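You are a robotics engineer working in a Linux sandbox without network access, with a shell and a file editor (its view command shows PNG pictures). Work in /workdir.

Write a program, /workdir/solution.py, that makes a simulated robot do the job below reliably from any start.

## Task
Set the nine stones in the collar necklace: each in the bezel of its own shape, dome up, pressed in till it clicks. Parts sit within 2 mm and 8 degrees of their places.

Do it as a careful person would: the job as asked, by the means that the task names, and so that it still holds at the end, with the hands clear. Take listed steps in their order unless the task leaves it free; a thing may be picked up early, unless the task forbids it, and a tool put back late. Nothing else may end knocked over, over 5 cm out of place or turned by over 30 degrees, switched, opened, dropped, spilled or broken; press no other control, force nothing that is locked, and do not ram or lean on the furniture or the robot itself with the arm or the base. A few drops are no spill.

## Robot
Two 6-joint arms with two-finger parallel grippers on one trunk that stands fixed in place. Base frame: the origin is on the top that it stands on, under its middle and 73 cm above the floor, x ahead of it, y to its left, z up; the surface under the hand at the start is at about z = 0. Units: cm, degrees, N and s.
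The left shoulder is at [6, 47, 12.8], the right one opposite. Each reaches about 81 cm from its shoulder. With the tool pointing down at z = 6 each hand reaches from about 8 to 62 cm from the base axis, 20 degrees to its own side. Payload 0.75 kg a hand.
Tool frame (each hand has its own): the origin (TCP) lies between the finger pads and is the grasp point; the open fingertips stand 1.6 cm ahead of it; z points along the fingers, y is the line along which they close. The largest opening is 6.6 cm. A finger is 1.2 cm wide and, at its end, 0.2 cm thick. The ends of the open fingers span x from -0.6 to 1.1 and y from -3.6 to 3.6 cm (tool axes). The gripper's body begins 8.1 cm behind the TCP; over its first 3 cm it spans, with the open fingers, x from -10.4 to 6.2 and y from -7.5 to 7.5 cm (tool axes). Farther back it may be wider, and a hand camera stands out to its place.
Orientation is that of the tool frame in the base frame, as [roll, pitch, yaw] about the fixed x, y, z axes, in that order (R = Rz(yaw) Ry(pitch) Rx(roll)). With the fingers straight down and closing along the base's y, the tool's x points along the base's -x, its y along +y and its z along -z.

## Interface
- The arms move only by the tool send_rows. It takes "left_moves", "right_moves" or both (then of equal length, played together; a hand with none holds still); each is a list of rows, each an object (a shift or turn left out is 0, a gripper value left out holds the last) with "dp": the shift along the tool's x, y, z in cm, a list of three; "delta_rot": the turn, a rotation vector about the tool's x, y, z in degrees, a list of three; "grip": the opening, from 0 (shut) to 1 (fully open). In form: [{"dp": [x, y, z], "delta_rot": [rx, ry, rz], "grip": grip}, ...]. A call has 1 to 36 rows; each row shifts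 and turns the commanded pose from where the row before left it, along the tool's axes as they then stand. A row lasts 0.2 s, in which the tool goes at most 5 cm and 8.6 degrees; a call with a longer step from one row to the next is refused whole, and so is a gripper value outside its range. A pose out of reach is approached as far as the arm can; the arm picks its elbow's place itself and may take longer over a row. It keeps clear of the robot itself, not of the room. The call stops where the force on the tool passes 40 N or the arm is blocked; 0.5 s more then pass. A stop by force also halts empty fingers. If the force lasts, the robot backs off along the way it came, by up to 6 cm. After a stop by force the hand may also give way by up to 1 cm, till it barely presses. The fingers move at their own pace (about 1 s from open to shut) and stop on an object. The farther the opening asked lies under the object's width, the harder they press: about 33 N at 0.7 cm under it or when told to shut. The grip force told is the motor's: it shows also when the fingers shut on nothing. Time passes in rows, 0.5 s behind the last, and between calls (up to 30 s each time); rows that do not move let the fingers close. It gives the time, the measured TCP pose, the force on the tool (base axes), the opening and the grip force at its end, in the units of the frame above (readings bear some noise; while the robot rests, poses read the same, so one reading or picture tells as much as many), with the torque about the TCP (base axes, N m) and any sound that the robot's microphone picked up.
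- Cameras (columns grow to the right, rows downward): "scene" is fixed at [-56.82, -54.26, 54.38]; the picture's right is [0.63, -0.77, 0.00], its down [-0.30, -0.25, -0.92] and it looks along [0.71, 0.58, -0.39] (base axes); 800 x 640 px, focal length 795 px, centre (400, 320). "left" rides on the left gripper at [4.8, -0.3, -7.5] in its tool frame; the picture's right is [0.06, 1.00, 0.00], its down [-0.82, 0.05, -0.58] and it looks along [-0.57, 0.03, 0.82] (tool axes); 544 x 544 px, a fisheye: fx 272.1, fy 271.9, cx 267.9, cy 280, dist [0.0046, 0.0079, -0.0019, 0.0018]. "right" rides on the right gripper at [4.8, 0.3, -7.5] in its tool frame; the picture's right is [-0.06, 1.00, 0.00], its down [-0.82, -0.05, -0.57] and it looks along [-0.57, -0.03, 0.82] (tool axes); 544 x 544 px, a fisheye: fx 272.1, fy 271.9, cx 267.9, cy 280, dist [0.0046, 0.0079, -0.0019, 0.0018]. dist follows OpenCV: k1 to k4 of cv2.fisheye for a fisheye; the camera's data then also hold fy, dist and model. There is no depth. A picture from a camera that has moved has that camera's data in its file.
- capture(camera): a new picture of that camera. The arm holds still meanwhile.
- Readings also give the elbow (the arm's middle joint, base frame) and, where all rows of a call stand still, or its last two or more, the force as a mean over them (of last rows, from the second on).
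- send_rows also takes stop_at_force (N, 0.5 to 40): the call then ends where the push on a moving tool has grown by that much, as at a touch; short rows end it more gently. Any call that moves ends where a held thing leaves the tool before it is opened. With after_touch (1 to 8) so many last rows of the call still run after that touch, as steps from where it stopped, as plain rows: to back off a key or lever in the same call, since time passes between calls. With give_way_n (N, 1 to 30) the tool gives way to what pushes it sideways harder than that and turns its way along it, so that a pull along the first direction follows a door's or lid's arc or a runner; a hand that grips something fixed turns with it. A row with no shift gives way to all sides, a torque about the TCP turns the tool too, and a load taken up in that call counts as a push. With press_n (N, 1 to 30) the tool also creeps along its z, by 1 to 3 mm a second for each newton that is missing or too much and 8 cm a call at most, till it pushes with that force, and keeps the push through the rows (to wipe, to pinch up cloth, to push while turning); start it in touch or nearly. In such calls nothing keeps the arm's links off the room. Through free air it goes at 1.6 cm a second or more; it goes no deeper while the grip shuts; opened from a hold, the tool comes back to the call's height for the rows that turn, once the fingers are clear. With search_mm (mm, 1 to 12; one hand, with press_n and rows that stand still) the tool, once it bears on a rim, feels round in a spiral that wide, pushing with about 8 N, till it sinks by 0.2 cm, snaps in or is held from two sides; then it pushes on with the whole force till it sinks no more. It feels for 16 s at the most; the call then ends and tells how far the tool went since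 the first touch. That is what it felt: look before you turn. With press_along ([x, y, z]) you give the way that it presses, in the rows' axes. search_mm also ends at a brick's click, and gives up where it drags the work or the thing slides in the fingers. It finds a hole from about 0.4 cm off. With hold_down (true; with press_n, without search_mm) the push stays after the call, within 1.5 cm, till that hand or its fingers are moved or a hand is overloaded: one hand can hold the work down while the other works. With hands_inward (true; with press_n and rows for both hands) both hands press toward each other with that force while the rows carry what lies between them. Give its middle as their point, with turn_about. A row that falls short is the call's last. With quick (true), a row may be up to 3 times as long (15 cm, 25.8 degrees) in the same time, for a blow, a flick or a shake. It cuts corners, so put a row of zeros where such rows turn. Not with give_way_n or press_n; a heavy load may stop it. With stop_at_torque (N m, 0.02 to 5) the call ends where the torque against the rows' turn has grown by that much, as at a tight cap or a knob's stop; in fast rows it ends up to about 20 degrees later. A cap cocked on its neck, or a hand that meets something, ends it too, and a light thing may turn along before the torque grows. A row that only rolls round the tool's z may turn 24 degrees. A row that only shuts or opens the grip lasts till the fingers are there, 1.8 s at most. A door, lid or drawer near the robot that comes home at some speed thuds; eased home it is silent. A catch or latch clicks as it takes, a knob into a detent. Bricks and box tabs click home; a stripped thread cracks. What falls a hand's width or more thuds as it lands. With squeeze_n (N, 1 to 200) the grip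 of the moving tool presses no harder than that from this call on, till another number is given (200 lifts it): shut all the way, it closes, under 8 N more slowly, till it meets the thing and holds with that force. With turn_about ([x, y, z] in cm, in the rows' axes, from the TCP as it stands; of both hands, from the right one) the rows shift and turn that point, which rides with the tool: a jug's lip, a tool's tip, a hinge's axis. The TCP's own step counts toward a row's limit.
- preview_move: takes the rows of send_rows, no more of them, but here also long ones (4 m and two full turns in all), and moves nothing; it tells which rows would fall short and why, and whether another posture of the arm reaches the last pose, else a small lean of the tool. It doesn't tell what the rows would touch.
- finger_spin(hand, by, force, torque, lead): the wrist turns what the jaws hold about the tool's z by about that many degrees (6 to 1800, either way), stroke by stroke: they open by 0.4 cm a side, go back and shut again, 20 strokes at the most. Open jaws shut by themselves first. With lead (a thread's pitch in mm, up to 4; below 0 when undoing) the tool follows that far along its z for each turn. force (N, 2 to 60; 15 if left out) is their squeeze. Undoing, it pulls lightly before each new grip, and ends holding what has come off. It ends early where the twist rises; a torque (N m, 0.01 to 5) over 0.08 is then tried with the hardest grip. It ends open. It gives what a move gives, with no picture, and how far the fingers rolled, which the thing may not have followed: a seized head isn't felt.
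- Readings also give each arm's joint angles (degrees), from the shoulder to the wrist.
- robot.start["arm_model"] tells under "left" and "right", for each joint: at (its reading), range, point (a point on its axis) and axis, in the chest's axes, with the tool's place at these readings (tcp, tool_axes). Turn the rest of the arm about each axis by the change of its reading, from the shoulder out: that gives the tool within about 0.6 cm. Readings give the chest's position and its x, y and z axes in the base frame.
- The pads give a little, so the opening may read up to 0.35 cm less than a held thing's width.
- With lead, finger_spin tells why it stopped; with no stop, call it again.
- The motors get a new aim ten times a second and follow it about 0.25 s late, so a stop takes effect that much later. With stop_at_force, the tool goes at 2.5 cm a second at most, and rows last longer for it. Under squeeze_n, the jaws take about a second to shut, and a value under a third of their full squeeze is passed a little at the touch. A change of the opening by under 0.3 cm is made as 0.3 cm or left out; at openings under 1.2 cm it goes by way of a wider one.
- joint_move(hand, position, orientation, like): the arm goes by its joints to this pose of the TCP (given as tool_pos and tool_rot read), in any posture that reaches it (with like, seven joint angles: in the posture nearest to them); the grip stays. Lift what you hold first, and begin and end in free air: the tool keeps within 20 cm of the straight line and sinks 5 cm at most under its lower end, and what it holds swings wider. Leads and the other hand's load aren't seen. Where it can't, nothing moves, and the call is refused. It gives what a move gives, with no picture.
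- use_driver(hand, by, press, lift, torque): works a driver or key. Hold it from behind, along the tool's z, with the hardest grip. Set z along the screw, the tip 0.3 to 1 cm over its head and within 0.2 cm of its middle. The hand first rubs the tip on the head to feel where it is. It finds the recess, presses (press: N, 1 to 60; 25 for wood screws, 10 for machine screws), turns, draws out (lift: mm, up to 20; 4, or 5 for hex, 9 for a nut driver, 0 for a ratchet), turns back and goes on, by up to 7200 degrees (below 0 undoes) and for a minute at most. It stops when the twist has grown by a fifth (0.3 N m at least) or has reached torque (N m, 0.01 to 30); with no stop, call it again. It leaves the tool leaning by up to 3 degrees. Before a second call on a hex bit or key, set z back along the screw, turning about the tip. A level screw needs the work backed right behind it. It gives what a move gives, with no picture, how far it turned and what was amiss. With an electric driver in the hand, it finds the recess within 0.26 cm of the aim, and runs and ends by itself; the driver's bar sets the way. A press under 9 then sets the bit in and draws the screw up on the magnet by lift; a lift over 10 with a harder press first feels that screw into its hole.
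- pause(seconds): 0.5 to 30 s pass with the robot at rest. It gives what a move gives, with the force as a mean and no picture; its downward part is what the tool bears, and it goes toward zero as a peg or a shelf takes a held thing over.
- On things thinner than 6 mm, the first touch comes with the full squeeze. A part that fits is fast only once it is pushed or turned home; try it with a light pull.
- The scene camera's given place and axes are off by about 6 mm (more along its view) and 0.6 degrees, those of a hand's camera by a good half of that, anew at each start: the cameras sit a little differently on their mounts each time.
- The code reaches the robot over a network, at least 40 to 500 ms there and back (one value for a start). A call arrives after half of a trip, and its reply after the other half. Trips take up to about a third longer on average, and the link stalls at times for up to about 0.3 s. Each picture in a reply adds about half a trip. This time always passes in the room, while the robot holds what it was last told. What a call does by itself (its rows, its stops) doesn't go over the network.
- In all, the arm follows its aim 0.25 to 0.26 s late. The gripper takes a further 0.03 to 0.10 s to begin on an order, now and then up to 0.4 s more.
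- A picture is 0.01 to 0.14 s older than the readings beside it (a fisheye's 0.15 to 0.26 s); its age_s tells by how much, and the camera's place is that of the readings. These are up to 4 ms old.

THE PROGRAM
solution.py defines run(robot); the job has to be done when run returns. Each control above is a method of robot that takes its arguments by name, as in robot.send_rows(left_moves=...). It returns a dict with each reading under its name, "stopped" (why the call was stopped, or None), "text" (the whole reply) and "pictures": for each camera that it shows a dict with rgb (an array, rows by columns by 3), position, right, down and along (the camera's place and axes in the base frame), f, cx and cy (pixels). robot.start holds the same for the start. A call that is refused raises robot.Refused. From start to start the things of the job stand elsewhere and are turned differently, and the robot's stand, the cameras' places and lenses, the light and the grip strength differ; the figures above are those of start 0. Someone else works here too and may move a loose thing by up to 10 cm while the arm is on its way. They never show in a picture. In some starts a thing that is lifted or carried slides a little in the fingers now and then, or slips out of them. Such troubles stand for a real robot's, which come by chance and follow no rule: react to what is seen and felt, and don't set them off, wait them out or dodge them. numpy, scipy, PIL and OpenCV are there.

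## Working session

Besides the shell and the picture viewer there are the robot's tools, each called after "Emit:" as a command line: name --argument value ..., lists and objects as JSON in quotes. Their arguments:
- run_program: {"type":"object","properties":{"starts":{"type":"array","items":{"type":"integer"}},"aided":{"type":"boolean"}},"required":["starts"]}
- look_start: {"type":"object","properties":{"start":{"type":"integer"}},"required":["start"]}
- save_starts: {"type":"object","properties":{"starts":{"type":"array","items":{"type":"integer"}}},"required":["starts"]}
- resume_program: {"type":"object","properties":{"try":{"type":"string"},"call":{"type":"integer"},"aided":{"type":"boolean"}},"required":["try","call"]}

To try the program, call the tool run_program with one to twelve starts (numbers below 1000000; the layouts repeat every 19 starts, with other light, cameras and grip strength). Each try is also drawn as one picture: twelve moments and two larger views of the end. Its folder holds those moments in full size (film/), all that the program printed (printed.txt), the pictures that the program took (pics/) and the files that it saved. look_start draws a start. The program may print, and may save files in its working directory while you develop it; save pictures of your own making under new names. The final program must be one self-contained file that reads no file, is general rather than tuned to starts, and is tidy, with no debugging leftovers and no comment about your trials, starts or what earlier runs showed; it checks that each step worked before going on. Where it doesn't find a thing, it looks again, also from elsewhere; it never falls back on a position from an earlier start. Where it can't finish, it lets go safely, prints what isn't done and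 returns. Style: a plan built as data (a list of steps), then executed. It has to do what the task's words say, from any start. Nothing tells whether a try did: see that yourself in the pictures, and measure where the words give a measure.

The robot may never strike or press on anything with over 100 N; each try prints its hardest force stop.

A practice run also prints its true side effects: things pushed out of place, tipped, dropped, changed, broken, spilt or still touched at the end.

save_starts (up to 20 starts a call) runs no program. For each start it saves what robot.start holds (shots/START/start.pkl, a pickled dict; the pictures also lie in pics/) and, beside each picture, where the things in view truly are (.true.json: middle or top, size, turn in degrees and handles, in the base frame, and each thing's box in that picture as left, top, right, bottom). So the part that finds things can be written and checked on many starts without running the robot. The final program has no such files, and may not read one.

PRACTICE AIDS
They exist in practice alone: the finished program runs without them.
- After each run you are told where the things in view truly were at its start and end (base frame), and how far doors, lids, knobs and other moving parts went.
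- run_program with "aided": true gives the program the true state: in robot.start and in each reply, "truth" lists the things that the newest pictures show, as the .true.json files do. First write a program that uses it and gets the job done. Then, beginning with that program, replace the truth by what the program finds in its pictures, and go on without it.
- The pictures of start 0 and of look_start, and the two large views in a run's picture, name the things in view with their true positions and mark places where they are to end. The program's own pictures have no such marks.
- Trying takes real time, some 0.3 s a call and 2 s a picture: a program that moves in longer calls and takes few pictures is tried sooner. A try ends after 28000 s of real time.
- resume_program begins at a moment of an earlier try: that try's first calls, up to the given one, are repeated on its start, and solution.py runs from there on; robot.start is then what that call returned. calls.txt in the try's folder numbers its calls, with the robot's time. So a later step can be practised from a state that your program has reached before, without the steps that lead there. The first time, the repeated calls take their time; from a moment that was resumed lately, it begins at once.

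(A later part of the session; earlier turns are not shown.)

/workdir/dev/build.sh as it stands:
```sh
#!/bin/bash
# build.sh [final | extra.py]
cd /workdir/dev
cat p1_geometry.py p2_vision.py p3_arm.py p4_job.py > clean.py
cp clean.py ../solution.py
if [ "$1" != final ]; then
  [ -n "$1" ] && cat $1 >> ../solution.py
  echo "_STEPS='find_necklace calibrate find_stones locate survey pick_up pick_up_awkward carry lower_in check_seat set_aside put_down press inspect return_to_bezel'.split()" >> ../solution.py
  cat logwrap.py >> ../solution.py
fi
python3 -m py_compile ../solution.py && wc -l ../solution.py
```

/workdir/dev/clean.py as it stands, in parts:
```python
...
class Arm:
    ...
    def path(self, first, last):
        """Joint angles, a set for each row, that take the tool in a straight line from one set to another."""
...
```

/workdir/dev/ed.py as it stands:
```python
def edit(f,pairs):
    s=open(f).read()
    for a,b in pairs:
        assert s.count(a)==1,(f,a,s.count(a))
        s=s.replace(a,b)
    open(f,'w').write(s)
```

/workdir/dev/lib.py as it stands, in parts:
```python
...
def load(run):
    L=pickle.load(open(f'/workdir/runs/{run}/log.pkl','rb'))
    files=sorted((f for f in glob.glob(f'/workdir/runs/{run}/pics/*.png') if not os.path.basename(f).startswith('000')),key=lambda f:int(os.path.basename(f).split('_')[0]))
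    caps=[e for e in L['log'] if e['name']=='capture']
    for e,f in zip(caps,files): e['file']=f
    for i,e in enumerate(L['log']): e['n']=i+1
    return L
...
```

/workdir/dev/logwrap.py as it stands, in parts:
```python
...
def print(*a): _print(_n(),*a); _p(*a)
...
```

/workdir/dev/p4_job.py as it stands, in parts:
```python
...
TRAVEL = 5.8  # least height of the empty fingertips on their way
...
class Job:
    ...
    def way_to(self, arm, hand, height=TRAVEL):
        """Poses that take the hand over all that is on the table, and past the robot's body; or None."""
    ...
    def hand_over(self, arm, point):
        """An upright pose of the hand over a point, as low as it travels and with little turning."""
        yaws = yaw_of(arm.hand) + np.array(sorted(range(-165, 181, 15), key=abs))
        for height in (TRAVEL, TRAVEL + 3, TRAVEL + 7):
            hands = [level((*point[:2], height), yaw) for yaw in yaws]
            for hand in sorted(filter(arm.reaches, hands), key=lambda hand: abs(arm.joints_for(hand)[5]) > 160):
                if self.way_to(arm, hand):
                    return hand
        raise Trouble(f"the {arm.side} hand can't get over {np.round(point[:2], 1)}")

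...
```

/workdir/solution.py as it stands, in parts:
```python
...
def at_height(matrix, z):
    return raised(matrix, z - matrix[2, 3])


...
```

Emit:
run_program --starts '[190008,114014,19001,76011]'

```text
start 190008: the program ran to its end; ended at 472 s after 412 calls; force stops 0; side effects: none; picture: runs/027_start190008/film.png
truly, at the start (base frame, cm): teardrop stone middle [22.5, -12.0, 1.6], turned -55.0 degrees; oval stone middle [20.9, 30.8, 1.6], turned 39.0 degrees; oval stone middle [17.4, -4.4, 1.6], turned -178.0 degrees; square stone middle [27.9, -10.3, 1.6], turned -65.0 degrees; square stone middle [13.4, 34.1, 1.6], turned -137.0 degrees; hexagonal stone middle [26.6, 24.5, 1.6], turned 174.0 degrees; hexagonal stone middle [28.1, -5.1, 1.6], turned -23.0 degrees; round stone middle [31.5, 24.0, 1.6], turned 13.0 degrees; round stone middle [15.0, -12.5, 1.6], turned -90.0 degrees; collar necklace middle [22.5, 9.5, 1.9], turned -90.0 degrees; grey bead board middle [22.5, 9.5, 0.6], turned -90.0 degrees
truly, at the end (base frame, cm): teardrop stone middle [22.5, -12.0, 1.6], turned -55.0 degrees; oval stone middle [20.9, 30.8, 1.6], turned 39.0 degrees; oval stone middle [17.4, -4.4, 1.6], turned -178.0 degrees; square stone middle [19.8, 3.8, 3.3], turned -89.0 degrees; square stone middle [13.4, 34.1, 1.6], turned -137.0 degrees; hexagonal stone middle [26.6, 24.5, 1.6], turned 174.0 degrees; hexagonal stone middle [22.4, 2.3, 3.3], turned 151.0 degrees; round stone middle [31.5, 24.0, 1.6], turned 13.0 degrees; round stone middle [24.8, 6.4, 3.3], turned -136.0 degrees; collar necklace middle [22.5, 9.5, 1.9], turned -90.0 degrees; grey bead board middle [22.5, 9.5, 0.6], turned -90.0 degrees
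4 Setback: the left hand has no way to [24.5  7.   5.8].
#349 t=415 Setback: the left hand has no way to [24.5  7.   5.8].
#351 t=417 Setback: the left hand has no way to [24.5  7.   5.8].
#353 t=418 Setback: the left hand has no way to [24.5  7.   5.8].
#355 t=420 Setback: the left hand has no way to [24.5  7.   5.8].
#357 t=421 Setback: the left hand has no way to [24.5  7.   5.8].
#359 t=423 Setback: the left hand has no way to [24.5  7.   5.8].
#361 t=424 Setback: the left hand has no way to [24.5  7.   5.8].
#363 t=426 Setback: the left hand has no way to [24.5  7.   5.8].
#365 t=427 Setback: the left hand has no way to [24.5  7.   5.8].
#367 t=429 Setback: the left hand has no way to [24.5  7.   5.8].
#369 t=430 Setback: the left hand has no way to [24.5  7.   5.8].
#371 t=432 Setback: the left hand has no way to [24.5  7.   5.8].
#373 t=433 Setback: the left hand has no way to [24.5  7.   5.8].
#375 t=435 Setback: the left hand has no way to [24.5  7.   5.8].
#377 t=436 Setback: the left hand has no way to [24.5  7.   5.8].
#379 t=438 Setback: the left hand has no way to [24.5  7.   5.8].
#381 t=439 Setback: the left hand has no way to [24.5  7.   5.8].
#383 t=441 Setback: the left hand has no way to [24.5  7.   5.8].
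#385 t=442 Setback: the left hand has no way to [24.5  7.   5.8].
#387 t=444 Setback: the left hand has no way to [24.5  7.   5.8].
#389 t=445 Setback: the left hand has no way to [24.5  7.   5.8].
#391 t=447 Setback: the left hand has no way to [24.5  7.   5.8].
#393 t=448 Setback: the left hand has no way to [24.5  7.   5.8].
#395 t=450 Setback: the left hand has no way to [24.5  7.   5.8].
#397 t=451 Setback: the left hand has no way to [24.5  7.   5.8].
#399 t=453 Setback: the left hand has no way to [24.5  7.   5.8].
#401 t=454 Setback: the left hand has no way to [24.5  7.   5.8].
#403 t=456 Setback: the left hand has no way to [24.5  7.   5.8].
#405 t=457 Setback: the left hand has no way to [24.5  7.   5.8].
#407 t=458 Setback: the left hand has no way to [24.5  7.   5.8].
#412 t=472 Not done: one teardrop bezel; it is empty.
#412 t=472 Not done: one oval bezel; it is empty.
#412 t=472 Not done: one oval bezel; it is empty.
#412 t=472 Not done: one square bezel; it is empty.
#412 t=472 Not done: one hexagonal bezel; it is empty.
#412 t=472 Not done: one round bezel; it is empty.
#412 t=472 Not done: one round bezel; it is empty.
#412 t=472 2 of 9 stones are set.
#412 t=472 wall 874 in pictures 180 n 20 in moves 647 clock 472.0

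start 114014: the program ran to its end; ended at 1545 s after 1211 calls; force stops 0; side effects: none; picture: runs/027_start114014/film.png
truly, at the start (base frame, cm): teardrop stone middle [32.0, -21.5, 1.6], turned 139.0 degrees; oval stone middle [21.0, 10.2, 1.6], turned 155.0 degrees; oval stone middle [24.4, -25.2, 1.6], turned -97.0 degrees; square stone middle [23.0, -19.3, 1.6], turned 152.0 degrees; square stone middle [11.6, 19.7, 1.6], turned -45.0 degrees; hexagonal stone middle [15.0, 11.4, 1.6], turned -149.0 degrees; hexagonal stone middle [15.5, -21.6, 1.6], turned -137.0 degrees; round stone middle [33.8, 15.9, 1.6], turned -63.0 degrees; round stone middle [15.0, -27.5, 1.6], turned -90.0 degrees
truly, at the end (base frame, cm): teardrop stone middle [16.7, -5.5, 3.3], turned -91.0 degrees; oval stone middle [17.8, -2.3, 3.3], turned -90.0 degrees; oval stone middle [17.8, -8.7, 3.3], turned 89.0 degrees; square stone middle [19.7, -11.2, 3.3], turned 89.0 degrees; square stone middle [19.7, 0.2, 3.3], turned 180.0 degrees; hexagonal stone middle [22.4, 1.7, 3.3], turned -31.0 degrees; hexagonal stone middle [22.4, -12.7, 3.3], turned -90.0 degrees; round stone middle [25.2, 2.1, 3.3], turned -75.0 degrees; round stone middle [25.2, -13.1, 3.3], turned -73.0 degrees
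33 t=177 INJECT over for teardrop
#133 t=177 survey teardrop 4 views; middle [25.91 -3.21  3.1 ] tilt 180 towards -166 misfit 0.029
#133 t=177 Setback: the teardrop stone lies awkwardly.
#184 t=243 survey teardrop 5 views; middle [25.59 -8.46  3.5 ] tilt 89 towards 110 misfit 0.035
#184 t=243 Setback: the teardrop stone lies awkwardly.
#228 t=302 survey teardrop 4 views; middle [25.86 -3.05  3.03] tilt 1 towards -89 misfit 0.015
#288 t=373 survey oval 5 views; middle [ 25.76 -25.31   1.31] tilt 179 towards -25 misfit 0.015
#288 t=373 Setback: the oval stone lies awkwardly.
#334 t=433 survey oval 5 views; middle [25.59 -8.08  3.27] tilt 87 towards -99 misfit 0.021
#334 t=433 Setback: the oval stone lies awkwardly.
#379 t=491 INJECT over for oval
#379 t=491 survey oval 5 views; middle [25.53 -8.17  3.12] tilt 178 towards 116 misfit 0.028
#379 t=491 Setback: the oval stone lies awkwardly.
#423 t=550 survey oval 5 views; middle [25.82 -8.39  3.27] tilt 91 towards 75 misfit 0.024
#423 t=550 Setback: the oval stone lies awkwardly.
#468 t=611 survey oval 4 views; middle [26.02 -3.74  3.08] tilt 1 towards 161 misfit 0.014
#528 t=681 survey square 5 views; middle [ 24.18 -19.49   1.32] tilt 179 towards -113 misfit 0.016
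#528 t=681 Setback: the square stone lies awkwardly.
#581 t=751 survey square 5 views; middle [26.07 -8.38  3.26] tilt 90 towards -146 misfit 0.030
#581 t=751 Setback: the square stone lies awkwardly.
#628 t=814 survey square 5 views; middle [25.72 -8.43  3.3 ] tilt 2 towards -70 misfit 0.026
#632 t=817 Setback: the square stone isn't where it was.
#658 t=850 survey square 5 views; middle [25.72 -8.44  3.27] tilt 2 towards -31 misfit 0.022
#698 t=898 Setback: the square stone didn't click.
#739 t=948 Setback: the oval stone isn't where it was.
#759 t=972 survey square 4 views; middle [25.61 -3.15  3.3 ] tilt 5 towards 9 misfit 0.033
#797 t=1019 Setback: the square stone didn't click.
#843 t=1078 INJECT over for square
#843 t=1078 survey square 5 views; middle [25.9  -8.18  3.25] tilt 91 towards -89 misfit 0.024
#843 t=1078 Setback: the square stone lies awkwardly.
#894 t=1146 survey square 5 views; middle [25.86 -8.03  2.98] tilt 2 towards -37 misfit 0.016
#1034 t=1329 survey oval 4 views; middle [21.23  9.87  1.42] tilt 0 towards -23 misfit 0.027
#1089 t=1395 survey square 4 views; middle [11.44 18.99  1.49] tilt 5 towards -113 misfit 0.028
#1211 t=1545 9 of 9 stones are set.
#1211 t=1545 wall 2922 in pictures 1154 n 135 in moves 1695 clock 1544.9

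start 19001: the program ran to its end; ended at 1748 s after 1182 calls; force stops 0; side effects: none; picture: runs/027_start19001/film.png
truly, at the start (base frame, cm): teardrop stone middle [32.6, -22.0, 1.6], turned -73.0 degrees; oval stone middle [25.1, 10.7, 1.6], turned 148.0 degrees; oval stone middle [18.4, -20.0, 1.6], turned -17.0 degrees; square stone middle [27.1, -26.9, 1.6], turned -30.0 degrees; square stone middle [17.7, 25.5, 0.7], turned -137.0 degrees; hexagonal stone middle [33.3, 11.7, 1.6], turned -4.0 degrees; hexagonal stone middle [22.9, -19.1, 1.6], turned 16.0 degrees; round stone middle [16.8, 9.0, 1.6], turned -34.0 degrees; round stone middle [19.3, -29.5, 1.6], turned 80.0 degrees
truly, at the end (base frame, cm): teardrop stone middle [16.7, -5.5, 3.3], turned -91.0 degrees; oval stone middle [17.8, -2.3, 3.3], turned -89.0 degrees; oval stone middle [17.8, -8.7, 3.3], turned 89.0 degrees; square stone middle [19.7, -11.2, 3.3], turned 90.0 degrees; square stone middle [19.7, 0.2, 3.3], turned -90.0 degrees; hexagonal stone middle [22.4, 1.7, 3.3], turned -29.0 degrees; hexagonal stone middle [22.4, -12.7, 3.3], turned 150.0 degrees; round stone middle [25.2, 2.1, 3.3], turned -46.0 degrees; round stone middle [25.2, -13.1, 3.3], turned 98.0 degrees
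drop stone lies awkwardly.
#89 t=139 survey teardrop 4 views; middle [22.91 -8.63  3.21] tilt 3 towards -155 misfit 0.028
#129 t=202 Setback: the teardrop stone didn't click.
#169 t=250 survey teardrop 4 views; middle [25.7  -3.62  3.24] tilt 2 towards -52 misfit 0.030
#206 t=308 Setback: the teardrop stone didn't click.
#251 t=383 INJECT over for teardrop
#251 t=383 survey teardrop 4 views; middle [26.31 -8.67  3.4 ] tilt 92 towards -90 misfit 0.032
#251 t=383 Setback: the teardrop stone lies awkwardly.
#292 t=448 survey teardrop 4 views; middle [25.81 -8.49  3.  ] tilt 0 towards 50 misfit 0.015
#346 t=522 survey oval 4 views; middle [ 19.64 -20.75   1.22] tilt 179 towards -59 misfit 0.018
#346 t=522 Setback: the oval stone lies awkwardly.
#387 t=584 survey oval 4 views; middle [25.54 -8.32  3.17] tilt 88 towards -15 misfit 0.029
#387 t=584 Setback: the oval stone lies awkwardly.
#427 t=644 INJECT over for oval
#427 t=644 survey oval 4 views; middle [25.41 -3.56  3.08] tilt 172 towards -20 misfit 0.029
#427 t=644 Setback: the oval stone lies awkwardly.
#468 t=706 survey oval 4 views; middle [25.76 -8.45  3.19] tilt 93 towards -19 misfit 0.027
#468 t=706 Setback: the oval stone lies awkwardly.
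#509 t=768 survey oval 4 views; middle [25.52 -3.46  3.  ] tilt 3 towards -78 misfit 0.015
#606 t=914 survey hexagonal 5 views; middle [ 24.09 -19.74   1.38] tilt 180 towards 77 misfit 0.021
#606 t=914 Setback: the hexagonal stone lies awkwardly.
#648 t=978 survey hexagonal 4 views; middle [26.04 -8.59  3.34] tilt 90 towards 108 misfit 0.022
#648 t=978 Setback: the hexagonal stone lies awkwardly.
#691 t=1043 survey hexagonal 4 views; middle [25.82 -3.43  3.16] tilt 6 towards 31 misfit 0.041
#729 t=1096 Setback: the hexagonal stone didn't click.
#770 t=1152 survey hexagonal 4 views; middle [25.67 -3.39  3.2 ] tilt 7 towards -24 misfit 0.028
#806 t=1202 Setback: the hexagonal stone didn't click.
#851 t=1269 INJECT over for hexagonal
#851 t=1269 survey hexagonal 4 views; middle [25.81 -8.5   3.44] tilt 92 towards 4 misfit 0.024
#851 t=1269 Setback: the hexagonal stone lies awkwardly.
#892 t=1331 survey hexagonal 4 views; middle [25.74 -3.44  2.91] tilt 2 towards -8 misfit 0.021
#995 t=1477 survey oval 5 views; middle [25.38 10.07  1.53] tilt 1 towards 5 misfit 0.017
#1101 t=1632 survey hexagonal 5 views; middle [33.5  11.43  1.41] tilt 1 towards 128 misfit 0.018
#1182 t=1748 9 of 9 stones are set.
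#1182 t=1748 wall 2891 in pictures 1001 n 122 in moves 1818 clock 1747.7

start 76011: the program ran to its end; ended at 3049 s after 2087 calls; force stops 0; side effects: none; picture: runs/027_start76011/film.png
truly, at the start (base frame, cm): teardrop stone middle [22.5, -14.0, 1.6], turned -76.0 degrees; oval stone middle [16.0, 24.0, 1.6], turned -77.0 degrees; oval stone middle [14.0, -12.9, 1.6], turned 170.0 degrees; square stone middle [29.0, -13.0, 1.6], turned -106.0 degrees; square stone middle [20.2, 27.0, 1.6], turned 109.0 degrees; hexagonal stone middle [25.5, 26.0, 1.6], turned -80.0 degrees; hexagonal stone middle [33.1, -10.6, 1.6], turned 149.0 degrees; round stone middle [20.6, 22.1, 1.6], turned 22.0 degrees; round stone middle [15.0, -17.5, 1.6], turned -90.0 degrees; collar necklace middle [22.5, 4.5, 1.9], turned -90.0 degrees; grey bead board middle [22.5, 4.5, 0.6], turned -90.0 degrees
truly, at the end (base frame, cm): teardrop stone middle [16.7, 4.4, 3.3], turned -88.0 degrees; oval stone middle [17.8, 7.6, 3.3], turned 90.0 degrees; oval stone middle [17.8, 1.2, 3.3], turned -91.0 degrees; square stone middle [19.7, -1.3, 3.3], turned -1.0 degrees; square stone middle [19.7, 10.2, 3.3], turned 0.0 degrees; hexagonal stone middle [22.4, 11.7, 3.3], turned 150.0 degrees; hexagonal stone middle [22.4, -2.8, 3.3], turned -149.0 degrees; round stone middle [25.2, 12.0, 3.3], turned 4.0 degrees; round stone middle [25.2, -3.2, 3.3], turned -73.0 degrees
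7 survey hexagonal 4 views; middle [25.    1.66  3.27] tilt 1 towards -94 misfit 0.021
#1313 t=1930 Setback: the hexagonal stone isn't where it was.
#1335 t=1963 survey hexagonal 4 views; middle [25.    1.64  3.27] tilt 3 towards -57 misfit 0.020
#1339 t=1967 Setback: the hexagonal stone isn't where it was.
#1361 t=1999 survey hexagonal 4 views; middle [25.    1.65  3.29] tilt 2 towards -89 misfit 0.022
#1365 t=2003 Setback: the hexagonal stone isn't where it was.
#1387 t=2035 survey hexagonal 4 views; middle [25.02  1.65  3.27] tilt 1 towards -112 misfit 0.019
#1391 t=2039 Setback: the hexagonal stone isn't where it was.
#1413 t=2071 survey hexagonal 4 views; middle [25.01  1.61  3.26] tilt 5 towards -48 misfit 0.022
#1417 t=2075 Setback: the hexagonal stone isn't where it was.
#1439 t=2108 survey hexagonal 4 views; middle [25.    1.64  3.27] tilt 1 towards -108 misfit 0.021
#1443 t=2111 Setback: the hexagonal stone isn't where it was.
#1465 t=2144 survey hexagonal 4 views; middle [25.01  1.64  3.28] tilt 2 towards -110 misfit 0.020
#1469 t=2148 Setback: the hexagonal stone isn't where it was.
#1491 t=2180 survey hexagonal 4 views; middle [25.02  1.65  3.26] tilt 3 towards -64 misfit 0.020
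#1495 t=2184 Setback: the hexagonal stone isn't where it was.
#1517 t=2216 survey hexagonal 4 views; middle [25.02  1.65  3.25] tilt 1 towards -81 misfit 0.021
#1521 t=2220 Setback: the hexagonal stone isn't where it was.
#1543 t=2253 survey hexagonal 4 views; middle [25.02  1.65  3.24] tilt 4 towards -75 misfit 0.023
#1547 t=2256 Setback: the hexagonal stone isn't where it was.
#1569 t=2289 survey hexagonal 4 views; middle [24.99  1.64  3.27] tilt 2 towards -74 misfit 0.021
#1627 t=2370 Setback: the hexagonal stone didn't click.
#1669 t=2429 survey hexagonal 4 views; middle [24.84  1.95  3.22] tilt 1 towards -54 misfit 0.022
#1719 t=2498 Setback: the hexagonal stone didn't click.
#1764 t=2567 INJECT over for hexagonal
#1764 t=2567 survey hexagonal 4 views; middle [24.84  1.8   3.42] tilt 92 towards -2 misfit 0.021
#1764 t=2567 Setback: the hexagonal stone lies awkwardly.
#1806 t=2631 survey hexagonal 4 views; middle [25.29  1.83  2.98] tilt 1 towards -172 misfit 0.015
#1903 t=2773 survey oval 4 views; middle [ 13.46 -12.57   1.45] tilt 1 towards 133 misfit 0.014
#2008 t=2936 survey hexagonal 5 views; middle [ 32.62 -10.97   1.41] tilt 3 towards -28 misfit 0.019
#2087 t=3049 9 of 9 stones are set.
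#2087 t=3049 wall 5765 in pictures 2694 n 315 in moves 2945 clock 3049.3
```

```bash
cd /workdir; grep -n -m1 "has no way" runs/027_start190008/trace.txt; n=$(grep -n -m1 "has no way" runs/027_start190008/trace.txt | cut -d: -f1); sed -n "$((n-16)),$((n+8))p" runs/027_start190008/trace.txt | cut -c1-220; python3 - <<'EOF'
import sys
sys.path.insert(0,'/workdir/dev')
from lib import *
L=load('027_start190008')['log']
k=[e['n'] for e in L if e['tag']=='set_aside'][0]
for e in L[k-1:k+4]: print(e['n'],e['name'],len(e['args'].get('left_moves',[])),e['out']['text'][:400] if e['name']=='preview_move' else e['out']['left_joint angles'])
EOF
```

```text
161:Setback: the left hand has no way to [24.5  7.   5.8].
   #151 t=249 l move [30.14  6.36  5.8 ] 0 err [-0.05 -0.15  0.02  0.03 -0.1   0.54] F [-5.1  6.2 -1.3] w 6.59
   #155 t=254 l move [26.69 11.11  5.8 ] 72 err [-0.05  0.06 -0.17  0.29 -0.1  -0.28] F [ 4.1 -5.7 -1. ] w 6.59
   #159 t=259 l move [21.1  9.3  5.8] 144 err [-0.12  0.04 -0.07 -0.04 -0.02 -0.21] F [ 3.3 -6.4 -1.6] w 6.59
   #163 t=264 l move [21.1   3.42  5.8 ] -144 err [ 0.09  0.01  0.01 -0.18  0.05 -0.08] F [-1.8  6.8  0. ] w 6.59
survey round 4 views; middle [24.9   6.8   3.32] tilt 88 towards 135 misfit 0.019
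Setback: the round stone lies awkwardly.
#164 t=264 STEP pick_up_awkward  round left [25.36  6.34  3.29] bezel 8
   #165 t=268 l grip 2.58 moved [-0.06 -0.06  0.03] w 2.6 0.0
   #167 t=269 l grip 2.58 moved [-0.   -0.02  0.01] w 2.6 0.1
   #170 t=280 l move [25.06  6.64  5.64] -45 lean -35 err [ 0.1  -0.2   0.08 -0.24  0.35  0.85] F [ 0.3 -6.4 -2.9] w 2.6
   #171 t=282 l move [25.06  6.64  4.44] -45 lean -35 err [ 0.07 -0.07  0.03 -0.2  -0.35 -0.01] F [ 1.  -0.7  3.2] w 2.6
   #172 t=283 l move [25.06  6.64  3.09] -45 lean -35 err [ 0.04 -0.03  0.03 -0.19 -0.25  0.03] F [ 0.3 -0.5  2.8] w 2.6
   #173 t=284 l grip 0.00 moved [-0.06  0.06 -0.08] w 1.55 24.2
    held [  0.51  -0.    -0.05 -67.9  -17.25 137.68]
#173 t=284 STEP set_aside  round left [25.36  6.34  3.29] bezel 8
   #174 t=286 l grip 0.00 moved [-0.   -0.01 -0.  ] w 1.55 24.1
Setback: the left hand has no way to [24.5  7.   5.8].
#175 t=286 STEP set_aside  round left [25.36  6.34  3.29] bezel 8
   #176 t=287 l grip 0.00 moved [0. 0. 0.] w 1.55 24.0
Setback: the left hand has no way to [24.5  7.   5.8].
#177 t=287 STEP set_aside  round left [25.36  6.34  3.29] bezel 8
   #178 t=289 l grip 0.00 moved [0. 0. 0.] w 1.55 23.9
Setback: the left hand has no way to [24.5  7.   5.8].
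#179 t=289 STEP set_aside  round left [25.36  6.34  3.29] bezel 8
   #180 t=290 l grip 0.00 moved [0.01 0.   0.  ] w 1.55 24.0
130 send_rows 0 [-0.7, -17.5, 0.0, 110.7, 1.3, 84.6, -0.3]
131 preview_move 0 every row is in reach
132 preview_move 0 every row is in reach
133 send_rows 0 [-0.7, -17.5, 0.0, 110.7, 1.3, 84.6, -0.3]
134 send_rows 0 [-0.7, -17.5, 0.0, 110.7, 1.3, 84.6, -0.3]
```

```bash
cd /workdir/dev && python3 - <<'EOF'
from ed import edit
edit('p4_job.py',[
('''            if self.way_to(arm, hand):
                order.spot = hand @ order.held
''','''            if self.way_to(arm, hand) and self.way_to(arm, at_height(hand, TRAVEL)):
                order.spot = hand @ order.held
'''),
])
EOF
./build.sh final; mkdir -p old/v24; cp p[1-4]_*.py old/v24/; awk 'length>120' p*.py; grep -c "_patch\|INJECT\|pickle" ../solution.py
python3 - <<'EOF'
import random
random.seed(5)
lay=list(range(19)); random.shuffle(lay)
print([19*random.randrange(13000,52000)+l for l in lay+[8,17,8,17,0]])
EOF
```

```text
1538 ../solution.py
0
[961651, 557469, 263327, 516862, 755226, 595021, 473726, 731919, 445723, 336581, 419796, 800891, 404769, 411661, 249217, 253612, 507810, 515310, 453519, 454298, 607238, 637553, 494663, 918422]
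```

Emit:
run_program --starts '[961651,557469,263327,516862,755226,595021,473726,731919,445723,336581,419796,800891]'

```text
start 961651: the program ran to its end; ended at 481 s after 374 calls; force stops 0; side effects: none; picture: runs/028_start961651/film.png
truly, at the start (base frame, cm): teardrop stone middle [24.2, -9.7, 1.6], turned -21.0 degrees; oval stone middle [23.3, 23.9, 1.6], turned 163.0 degrees; oval stone middle [30.7, -11.2, 1.6], turned 163.0 degrees; square stone middle [33.5, -17.0, 1.6], turned -128.0 degrees; square stone middle [3.8, 26.5, 0.7], turned 133.0 degrees; hexagonal stone middle [29.0, 25.5, 1.6], turned -179.0 degrees; hexagonal stone middle [27.3, -16.6, 1.6], turned 65.0 degrees; round stone middle [14.7, 20.5, 1.6], turned 27.0 degrees; round stone middle [15.0, -17.5, 1.6], turned -90.0 degrees; collar necklace middle [22.5, 4.5, 1.9], turned -90.0 degrees; grey bead board middle [22.5, 4.5, 0.6], turned -90.0 degrees
truly, at the end (base frame, cm): teardrop stone middle [16.7, 4.5, 3.3], turned -90.0 degrees; oval stone middle [17.8, 7.7, 3.3], turned -90.0 degrees; oval stone middle [17.8, 1.3, 3.3], turned -90.0 degrees; square stone middle [19.7, -1.2, 3.3], turned 0.0 degrees; square stone middle [19.7, 10.2, 3.3], turned -180.0 degrees; hexagonal stone middle [22.3, 11.7, 3.3], turned -91.0 degrees; hexagonal stone middle [22.3, -2.7, 3.3], turned 90.0 degrees; round stone middle [25.2, 12.1, 3.3], turned 20.0 degrees; round stone middle [25.2, -3.1, 3.3], turned -82.0 degrees
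9 of 9 stones are set.

start 557469: the program ran to its end; ended at 552 s after 433 calls; force stops 0; side effects: none; picture: runs/028_start557469/film.png
truly, at the start (base frame, cm): teardrop stone middle [19.8, -24.4, 1.6], turned 41.0 degrees; oval stone middle [20.8, 15.8, 1.6], turned 105.0 degrees; oval stone middle [14.2, -20.3, 1.6], turned 67.0 degrees; square stone middle [21.0, -19.6, 1.6], turned -159.0 degrees; square stone middle [11.8, 19.2, 1.6], turned -145.0 degrees; hexagonal stone middle [24.9, 11.9, 1.6], turned -178.0 degrees; hexagonal stone middle [30.0, -21.0, 1.6], turned -54.0 degrees; round stone middle [30.4, 14.7, 1.6], turned -4.0 degrees; round stone middle [15.0, -27.5, 1.6], turned -90.0 degrees
truly, at the end (base frame, cm): teardrop stone middle [16.7, -5.5, 3.3], turned -92.0 degrees; oval stone middle [17.8, -2.3, 3.3], turned -92.0 degrees; oval stone middle [17.8, -8.7, 3.3], turned 90.0 degrees; square stone middle [19.7, -11.2, 3.3], turned -90.0 degrees; square stone middle [19.7, 0.2, 3.3], turned 88.0 degrees; hexagonal stone middle [22.4, 1.7, 3.3], turned 150.0 degrees; hexagonal stone middle [22.4, -12.7, 3.3], turned -30.0 degrees; round stone middle [25.2, 2.1, 3.3], turned -82.0 degrees; round stone middle [25.2, -13.1, 3.3], turned -74.0 degrees
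Setback: the grip on the round stone failed.
9 of 9 stones are set.

start 263327: the program ran to its end; ended at 457 s after 360 calls; force stops 0; side effects: none; picture: runs/028_start263327/film.png
truly, at the start (base frame, cm): teardrop stone middle [22.5, -17.0, 1.6], turned -55.0 degrees; oval stone middle [32.6, 23.0, 1.6], turned 33.0 degrees; oval stone middle [29.1, -9.7, 1.6], turned -177.0 degrees; square stone middle [22.3, -9.7, 1.6], turned -114.0 degrees; square stone middle [15.6, 29.6, 1.6], turned -1.0 degrees; hexagonal stone middle [15.3, 20.8, 1.6], turned 24.0 degrees; hexagonal stone middle [27.4, -16.6, 1.6], turned -149.0 degrees; round stone middle [23.1, 19.3, 1.6], turned 12.0 degrees; round stone middle [13.8, -15.3, 1.6], turned -166.0 degrees; collar necklace middle [22.5, 4.5, 1.9], turned -90.0 degrees; grey bead board middle [22.5, 4.5, 0.6], turned -90.0 degrees
truly, at the end (base frame, cm): teardrop stone middle [16.7, 4.5, 3.3], turned -90.0 degrees; oval stone middle [17.8, 7.7, 3.3], turned -90.0 degrees; oval stone middle [17.8, 1.3, 3.3], turned -92.0 degrees; square stone middle [19.7, -1.2, 3.3], turned 0.0 degrees; square stone middle [19.7, 10.2, 3.3], turned -90.0 degrees; hexagonal stone middle [22.4, 11.7, 3.3], turned -30.0 degrees; hexagonal stone middle [22.4, -2.7, 3.3], turned -90.0 degrees; round stone middle [25.2, 12.1, 3.3], turned -2.0 degrees; round stone middle [25.2, -3.1, 3.3], turned -150.0 degrees
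9 of 9 stones are set.

start 516862: the program ran to its end; ended at 686 s after 498 calls; force stops 0; side effects: none; picture: runs/028_start516862/film.png
truly, at the start (base frame, cm): teardrop stone middle [22.5, -27.0, 1.6], turned -55.0 degrees; oval stone middle [20.3, 12.0, 1.6], turned -29.0 degrees; oval stone middle [15.5, -21.0, 1.6], turned -70.0 degrees; square stone middle [32.6, -22.5, 1.6], turned -118.0 degrees; square stone middle [16.2, 25.5, 0.7], turned -73.0 degrees; hexagonal stone middle [24.6, 11.6, 1.6], turned 36.0 degrees; hexagonal stone middle [20.3, -19.6, 1.6], turned -143.0 degrees; round stone middle [33.9, 12.8, 1.6], turned -115.0 degrees; round stone middle [15.0, -27.5, 1.6], turned -90.0 degrees
truly, at the end (base frame, cm): teardrop stone middle [16.7, -5.5, 3.3], turned -92.0 degrees; oval stone middle [17.8, -2.3, 3.3], turned 90.0 degrees; oval stone middle [17.8, -8.7, 3.3], turned -92.0 degrees; square stone middle [19.7, -11.2, 3.3], turned 1.0 degrees; square stone middle [19.7, 0.3, 3.3], turned -180.0 degrees; hexagonal stone middle [22.4, 1.8, 3.3], turned 29.0 degrees; hexagonal stone middle [22.4, -12.7, 3.3], turned -91.0 degrees; round stone middle [25.2, 2.1, 3.3], turned -131.0 degrees; round stone middle [25.2, -13.1, 3.3], turned -74.0 degrees
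Setback: the right arm didn't finish its move (stopped in row 6 (right hand): the held thing left the tool; the commanded pose is now the measured one).
Setback: the right arm didn't finish its move (stopped in row 9 (right hand): the held thing left the tool; the commanded pose is now the measured one).
9 of 9 stones are set.

start 755226: the program ran to its end; ended at 496 s after 366 calls; force stops 0; side effects: none; picture: runs/028_start755226/film.png
truly, at the start (base frame, cm): teardrop stone middle [32.0, -21.5, 1.6], turned 139.0 degrees; oval stone middle [21.0, 10.2, 1.6], turned 155.0 degrees; oval stone middle [24.4, -25.2, 1.6], turned -97.0 degrees; square stone middle [23.0, -19.3, 1.6], turned 152.0 degrees; square stone middle [11.6, 19.6, 1.6], turned -45.0 degrees; hexagonal stone middle [15.0, 11.4, 1.6], turned -149.0 degrees; hexagonal stone middle [15.5, -21.6, 1.6], turned -137.0 degrees; round stone middle [33.9, 15.9, 1.6], turned -63.0 degrees; round stone middle [15.0, -27.5, 1.6], turned -90.0 degrees
truly, at the end (base frame, cm): teardrop stone middle [16.7, -5.5, 3.3], turned -92.0 degrees; oval stone middle [17.8, -2.3, 3.3], turned -90.0 degrees; oval stone middle [17.8, -8.7, 3.3], turned -91.0 degrees; square stone middle [19.7, -11.2, 3.3], turned -90.0 degrees; square stone middle [19.7, 0.2, 3.3], turned 1.0 degrees; hexagonal stone middle [22.4, 1.7, 3.3], turned -30.0 degrees; hexagonal stone middle [22.3, -12.7, 3.3], turned -89.0 degrees; round stone middle [25.2, 2.1, 3.3], turned -76.0 degrees; round stone middle [25.2, -13.1, 3.3], turned -73.0 degrees
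9 of 9 stones are set.

start 595021: the program ran to its end; ended at 526 s after 397 calls; force stops 0; side effects: none; picture: runs/028_start595021/film.png
truly, at the start (base frame, cm): teardrop stone middle [29.9, -9.4, 1.6], turned -149.0 degrees; oval stone middle [15.0, 27.0, 1.6], turned -50.0 degrees; oval stone middle [19.5, -6.7, 1.6], turned 177.0 degrees; square stone middle [15.8, -5.3, 1.6], turned -110.0 degrees; square stone middle [17.2, 34.5, 1.6], turned 170.0 degrees; hexagonal stone middle [28.0, 30.1, 1.6], turned 110.0 degrees; hexagonal stone middle [24.9, -4.9, 1.6], turned -10.0 degrees; round stone middle [27.6, 23.3, 1.6], turned -116.0 degrees; round stone middle [15.0, -12.5, 1.6], turned -90.0 degrees; collar necklace middle [22.5, 9.5, 1.9], turned -90.0 degrees; grey bead board middle [22.5, 9.5, 0.6], turned -90.0 degrees
truly, at the end (base frame, cm): teardrop stone middle [16.7, 9.5, 3.3], turned -91.0 degrees; oval stone middle [17.8, 12.7, 3.3], turned -92.0 degrees; oval stone middle [17.8, 6.3, 3.3], turned -91.0 degrees; square stone middle [19.7, 3.8, 3.3], turned -179.0 degrees; square stone middle [19.7, 15.2, 3.3], turned 89.0 degrees; hexagonal stone middle [22.3, 16.7, 3.3], turned 30.0 degrees; hexagonal stone middle [22.3, 2.3, 3.3], turned -149.0 degrees; round stone middle [25.2, 17.1, 3.3], turned -132.0 degrees; round stone middle [25.2, 1.9, 3.3], turned -75.0 degrees; collar necklace middle [22.5, 9.5, 1.9], turned -90.0 degrees; grey bead board middle [22.5, 9.5, 0.6], turned -90.0 degrees
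9 of 9 stones are set.

start 473726: the program ran to its end; ended at 470 s after 372 calls; force stops 0; side effects: none; picture: runs/028_start473726/film.png
truly, at the start (base frame, cm): teardrop stone middle [26.6, -16.5, 1.6], turned -63.0 degrees; oval stone middle [22.1, 18.0, 1.6], turned -164.0 degrees; oval stone middle [19.5, -10.2, 1.6], turned -155.0 degrees; square stone middle [24.6, -11.5, 1.6], turned -169.0 degrees; square stone middle [20.3, 25.4, 1.6], turned -41.0 degrees; hexagonal stone middle [15.8, 22.5, 1.6], turned -17.0 degrees; hexagonal stone middle [30.3, -10.9, 1.6], turned 20.0 degrees; round stone middle [28.0, 24.6, 1.6], turned -125.0 degrees; round stone middle [13.8, -8.9, 1.6], turned 157.0 degrees; collar necklace middle [22.5, 4.5, 1.9], turned -90.0 degrees; grey bead board middle [22.5, 4.5, 0.6], turned -90.0 degrees
truly, at the end (base frame, cm): teardrop stone middle [16.7, 4.5, 3.3], turned -91.0 degrees; oval stone middle [17.8, 7.7, 3.3], turned 90.0 degrees; oval stone middle [17.8, 1.3, 3.3], turned -90.0 degrees; square stone middle [19.7, -1.2, 3.3], turned -90.0 degrees; square stone middle [19.7, 10.2, 3.3], turned -180.0 degrees; hexagonal stone middle [22.4, 11.7, 3.3], turned -30.0 degrees; hexagonal stone middle [22.4, -2.7, 3.3], turned 90.0 degrees; round stone middle [25.2, 12.1, 3.3], turned -143.0 degrees; round stone middle [25.2, -3.1, 3.3], turned -161.0 degrees
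9 of 9 stones are set.

start 731919: the program ran to its end; ended at 596 s after 404 calls; force stops 0; side effects: none; picture: runs/028_start731919/film.png
truly, at the start (base frame, cm): teardrop stone middle [32.6, -22.0, 1.6], turned -73.0 degrees; oval stone middle [25.1, 10.7, 1.6], turned 148.0 degrees; oval stone middle [18.4, -20.0, 1.6], turned -17.0 degrees; square stone middle [27.1, -26.9, 1.6], turned -30.0 degrees; square stone middle [17.7, 25.5, 0.7], turned -137.0 degrees; hexagonal stone middle [33.3, 11.7, 1.6], turned -4.0 degrees; hexagonal stone middle [22.9, -19.1, 1.6], turned 16.0 degrees; round stone middle [16.8, 9.0, 1.6], turned -34.0 degrees; round stone middle [19.3, -29.5, 1.6], turned 80.0 degrees
truly, at the end (base frame, cm): teardrop stone middle [16.7, -5.5, 3.3], turned -88.0 degrees; oval stone middle [17.8, -2.3, 3.3], turned -91.0 degrees; oval stone middle [17.8, -8.7, 3.3], turned 90.0 degrees; square stone middle [19.7, -11.2, 3.3], turned 88.0 degrees; square stone middle [19.7, 0.3, 3.3], turned -92.0 degrees; hexagonal stone middle [22.3, 1.7, 3.3], turned 91.0 degrees; hexagonal stone middle [22.4, -12.7, 3.3], turned 30.0 degrees; round stone middle [25.2, 2.1, 3.3], turned -48.0 degrees; round stone middle [25.2, -13.1, 3.3], turned 97.0 degrees
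9 of 9 stones are set.

start 445723: the program ran to its end; ended at 585 s after 379 calls; force stops 0; side effects: none; picture: runs/028_start445723/film.png
truly, at the start (base frame, cm): teardrop stone middle [22.5, -17.0, 1.6], turned -55.0 degrees; oval stone middle [31.1, 24.6, 1.6], turned -63.0 degrees; oval stone middle [16.8, -14.0, 1.6], turned 174.0 degrees; square stone middle [31.5, -12.9, 1.6], turned -112.0 degrees; square stone middle [18.6, 34.3, 0.7], turned 47.0 degrees; hexagonal stone middle [25.5, 26.0, 1.6], turned -80.0 degrees; hexagonal stone middle [21.1, -12.0, 1.6], turned 24.0 degrees; round stone middle [26.5, 22.3, 1.6], turned 176.0 degrees; round stone middle [15.0, -17.5, 1.6], turned -90.0 degrees; collar necklace middle [22.5, 4.5, 1.9], turned -90.0 degrees; grey bead board middle [22.5, 4.5, 0.6], turned -90.0 degrees
truly, at the end (base frame, cm): teardrop stone middle [16.7, 4.5, 3.3], turned -92.0 degrees; oval stone middle [17.8, 7.7, 3.3], turned 90.0 degrees; oval stone middle [17.8, 1.3, 3.3], turned -90.0 degrees; square stone middle [19.7, -1.2, 3.3], turned 1.0 degrees; square stone middle [19.7, 10.3, 3.3], turned -90.0 degrees; hexagonal stone middle [22.3, 11.7, 3.3], turned -150.0 degrees; hexagonal stone middle [22.4, -2.7, 3.3], turned 31.0 degrees; round stone middle [25.2, 12.1, 3.3], turned 159.0 degrees; round stone middle [25.2, -3.1, 3.3], turned -77.0 degrees
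9 of 9 stones are set.

start 336581: the program ran to its end; ended at 694 s after 394 calls; force stops 0; side effects: none; picture: runs/028_start336581/film.png
truly, at the start (base frame, cm): teardrop stone middle [19.3, -26.9, 1.6], turned 175.0 degrees; oval stone middle [33.3, 12.3, 1.6], turned 75.0 degrees; oval stone middle [32.1, -24.0, 1.6], turned 94.0 degrees; square stone middle [22.5, -21.6, 1.6], turned -173.0 degrees; square stone middle [6.3, 15.3, 0.7], turned 52.0 degrees; hexagonal stone middle [16.1, 12.3, 1.6], turned -17.0 degrees; hexagonal stone middle [27.2, -26.1, 1.6], turned 171.0 degrees; round stone middle [30.9, 16.0, 1.6], turned -147.0 degrees; round stone middle [30.5, -30.7, 1.6], turned 98.0 degrees
truly, at the end (base frame, cm): teardrop stone middle [16.7, -5.5, 3.3], turned -92.0 degrees; oval stone middle [17.8, -2.3, 3.3], turned -90.0 degrees; oval stone middle [17.8, -8.7, 3.3], turned 90.0 degrees; square stone middle [19.7, -11.2, 3.3], turned -90.0 degrees; square stone middle [19.7, 0.3, 3.3], turned -1.0 degrees; hexagonal stone middle [22.4, 1.7, 3.3], turned -30.0 degrees; hexagonal stone middle [22.4, -12.7, 3.3], turned -150.0 degrees; round stone middle [25.2, 2.1, 3.3], turned -158.0 degrees; round stone middle [25.2, -13.1, 3.3], turned 114.0 degrees
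9 of 9 stones are set.

start 419796: the program ran to its end; ended at 620 s after 390 calls; force stops 0; side effects: none; picture: runs/028_start419796/film.png
truly, at the start (base frame, cm): teardrop stone middle [24.5, -21.8, 1.6], turned -141.0 degrees; oval stone middle [16.3, 17.5, 1.6], turned 41.0 degrees; oval stone middle [15.0, -21.2, 1.6], turned 99.0 degrees; square stone middle [22.1, -15.6, 1.6], turned 16.0 degrees; square stone middle [8.1, 27.0, 0.7], turned -176.0 degrees; hexagonal stone middle [25.5, 21.0, 1.6], turned -80.0 degrees; hexagonal stone middle [32.1, -22.5, 1.6], turned 106.0 degrees; round stone middle [31.2, 20.4, 1.6], turned -150.0 degrees; round stone middle [19.0, -23.0, 1.6], turned 120.0 degrees
truly, at the end (base frame, cm): teardrop stone middle [16.7, -0.5, 3.3], turned -92.0 degrees; oval stone middle [17.8, 2.7, 3.3], turned -90.0 degrees; oval stone middle [17.8, -3.7, 3.3], turned 88.0 degrees; square stone middle [19.7, -6.2, 3.3], turned 90.0 degrees; square stone middle [19.7, 5.2, 3.3], turned 90.0 degrees; hexagonal stone middle [22.4, 6.7, 3.3], turned -151.0 degrees; hexagonal stone middle [22.4, -7.7, 3.3], turned 150.0 degrees; round stone middle [25.2, 7.1, 3.3], turned -165.0 degrees; round stone middle [25.2, -8.1, 3.3], turned 136.0 degrees
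9 of 9 stones are set.

start 800891: the program ran to its end; ended at 526 s after 379 calls; force stops 0; side effects: none; picture: runs/028_start800891/film.png
truly, at the start (base frame, cm): teardrop stone middle [26.9, -19.5, 1.6], turned 11.0 degrees; oval stone middle [33.0, 8.9, 1.6], turned 138.0 degrees; oval stone middle [15.2, -22.2, 1.6], turned -87.0 degrees; square stone middle [20.3, -21.3, 1.6], turned -75.0 degrees; square stone middle [11.7, 26.7, 0.7], turned -109.0 degrees; hexagonal stone middle [28.5, 8.6, 1.6], turned -116.0 degrees; hexagonal stone middle [30.8, -27.1, 1.6], turned -40.0 degrees; round stone middle [31.3, -20.5, 1.6], turned 127.0 degrees; round stone middle [15.0, -27.5, 1.6], turned -90.0 degrees
truly, at the end (base frame, cm): teardrop stone middle [16.7, -5.5, 3.3], turned -91.0 degrees; oval stone middle [17.8, -2.3, 3.3], turned -91.0 degrees; oval stone middle [17.8, -8.7, 3.3], turned -90.0 degrees; square stone middle [19.7, -11.2, 3.3], turned 2.0 degrees; square stone middle [19.7, 0.2, 3.3], turned -180.0 degrees; hexagonal stone middle [22.4, 1.7, 3.3], turned -151.0 degrees; hexagonal stone middle [22.4, -12.7, 3.3], turned 31.0 degrees; round stone middle [25.2, 2.1, 3.3], turned -145.0 degrees; round stone middle [25.2, -13.1, 3.3], turned -166.0 degrees
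9 of 9 stones are set.
```

View /workdir/runs/028_start516862/film.png

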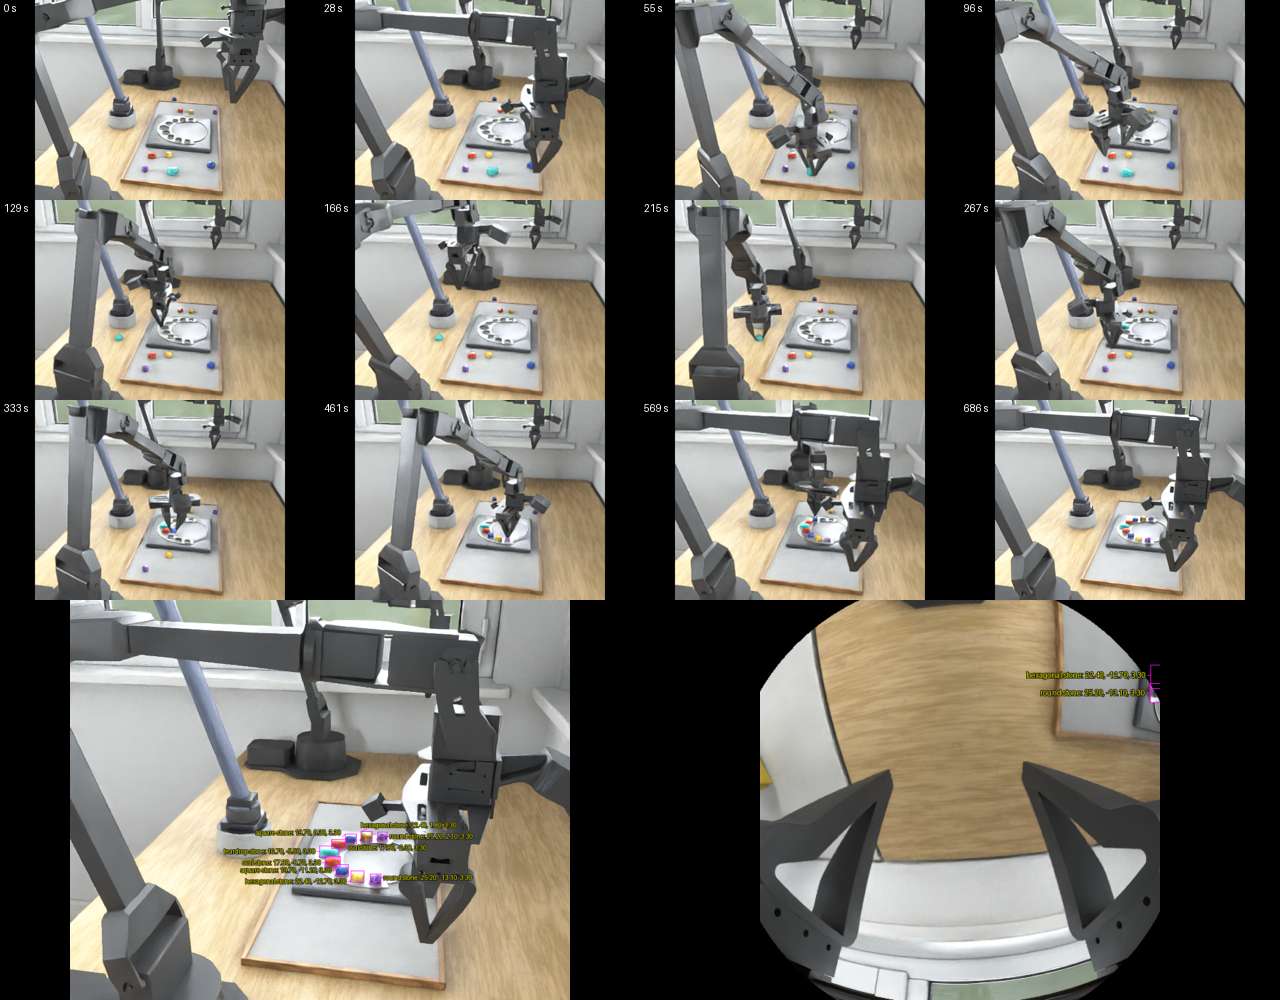

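```bash
cd /workdir; ls runs/028_start557469/pics | tr '\n' ' '; head -5 runs/028_start557469/calls.txt | cut -c1-200; grep -n capture runs/028_start557469/calls.txt | cut -c1-60 | tr '\n' ';'
```

```text
000_left.json 000_left.png 000_right.json 000_right.png 000_scene.json 000_scene.png 004_left.json 004_left.png 008_left.json 008_left.png 012_left.json 012_left.png 019_right.json 019_right.png 023_right.json 023_right.png 027_right.json 027_right.png 031_right.json 031_right.png 050_right.json 050_right.png 058_right.json 058_right.png 084_right.json 084_right.png 099_right.json 099_right.png 107_right.json 107_right.png 126_right.json 126_right.png 140_right.json 140_right.png 152_right.json 152_right.png 176_right.json 176_right.png 190_right.json 190_right.png 198_right.json 198_right.png 218_right.json 218_right.png 230_right.json 230_right.png 238_right.json 238_right.png 263_left.json 263_left.png 275_left.json 275_left.png 286_left.json 286_left.png 307_left.json 307_left.png 320_left.json 320_left.png 329_left.json 329_left.png 349_left.json 349_left.png 363_left.json 363_left.png 370_left.json 370_left.png 392_left.json 392_left.png 407_left.json 407_left.png 414_left.json 414_left.png 419_left.json 419_left.png 423_left.json 423_left.png 427_left.json 427_left.png 431_left.json 431_left.png 435_left.json 435_left.png 449_left.json 449_left.png 458_left.json 458_left.png 475_left.json 475_left.png 1 0.8 s joint_move
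2 0.9 s preview_move
3 4.3 s send_rows
4 4.3 s capture
5 5.4 s preview_move
4:4 4.3 s capture;7:7 8.6 s capture;10:10 16.1 s capture;16:16 27.8 s capture;19:19 31.6 s capture;22:22 39.0 s capture;26:26 42.3 s capture;41:41 71.9 s capture;48:48 80.0 s capture;69:69 105.4 s capture;82:82 119.9 s capture;89:89 128.1 s capture;106:106 147.6 s capture;118:118 168.1 s capture;129:129 181.8 s capture;150:150 206.9 s capture;163:163 221.7 s capture;170:170 229.9 s capture;189:189 252.4 s capture;200:200 263.9 s capture;207:207 272.1 s capture;230:230 302.6 s capture;241:241 319.5 s capture;252:252 333.1 s capture;271:271 356.2 s capture;283:283 375.3 s capture;292:292 386.1 s capture;311:311 409.2 s capture;324:324 423.4 s capture;331:331 431.5 s capture;352:352 456.7 s capture;366:366 472.6 s capture;373:373 483.2 s capture;377:377 487.1 s capture;381:381 491.2 s capture;385:385 495.3 s capture;389:389 499.4 s capture;393:393 502.3 s capture;406:406 517.7 s capture;415:415 528.6 s capture;431:431 547.4 s capture;
```

```bash
cd /workdir && python3 - <<'EOF'
import cv2,numpy as np
ims=[]
for n in (329,349,392,407,414,435):
    im=cv2.resize(cv2.imread(f'runs/028_start557469/pics/{n}_left.png'),(450,450)); cv2.putText(im,str(n),(5,20),0,.7,(255,255,255),2); ims.append(im)
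cv2.imwrite('v/m.png',np.vstack([np.hstack(ims[:3]),np.hstack(ims[3:])]))
EOF
sed -n 350,368p runs/028_start557469/calls.txt | tr '\n' ';'
```

```text
350 454.2 s preview_move;351 456.6 s send_rows;352 456.7 s capture;353 458.0 s send_rows;354 458.4 s preview_move;355 458.4 s preview_move;356 459.8 s send_rows;357 461.2 s send_rows;358 462.6 s send_rows;359 463.8 s send_rows;360 464.7 s send_rows;361 466.1 s send_rows;362 467.9 s send_rows;363 469.4 s send_rows;364 469.5 s preview_move;365 472.5 s send_rows;366 472.6 s capture;367 472.9 s preview_move;368 472.9 s preview_move;
```

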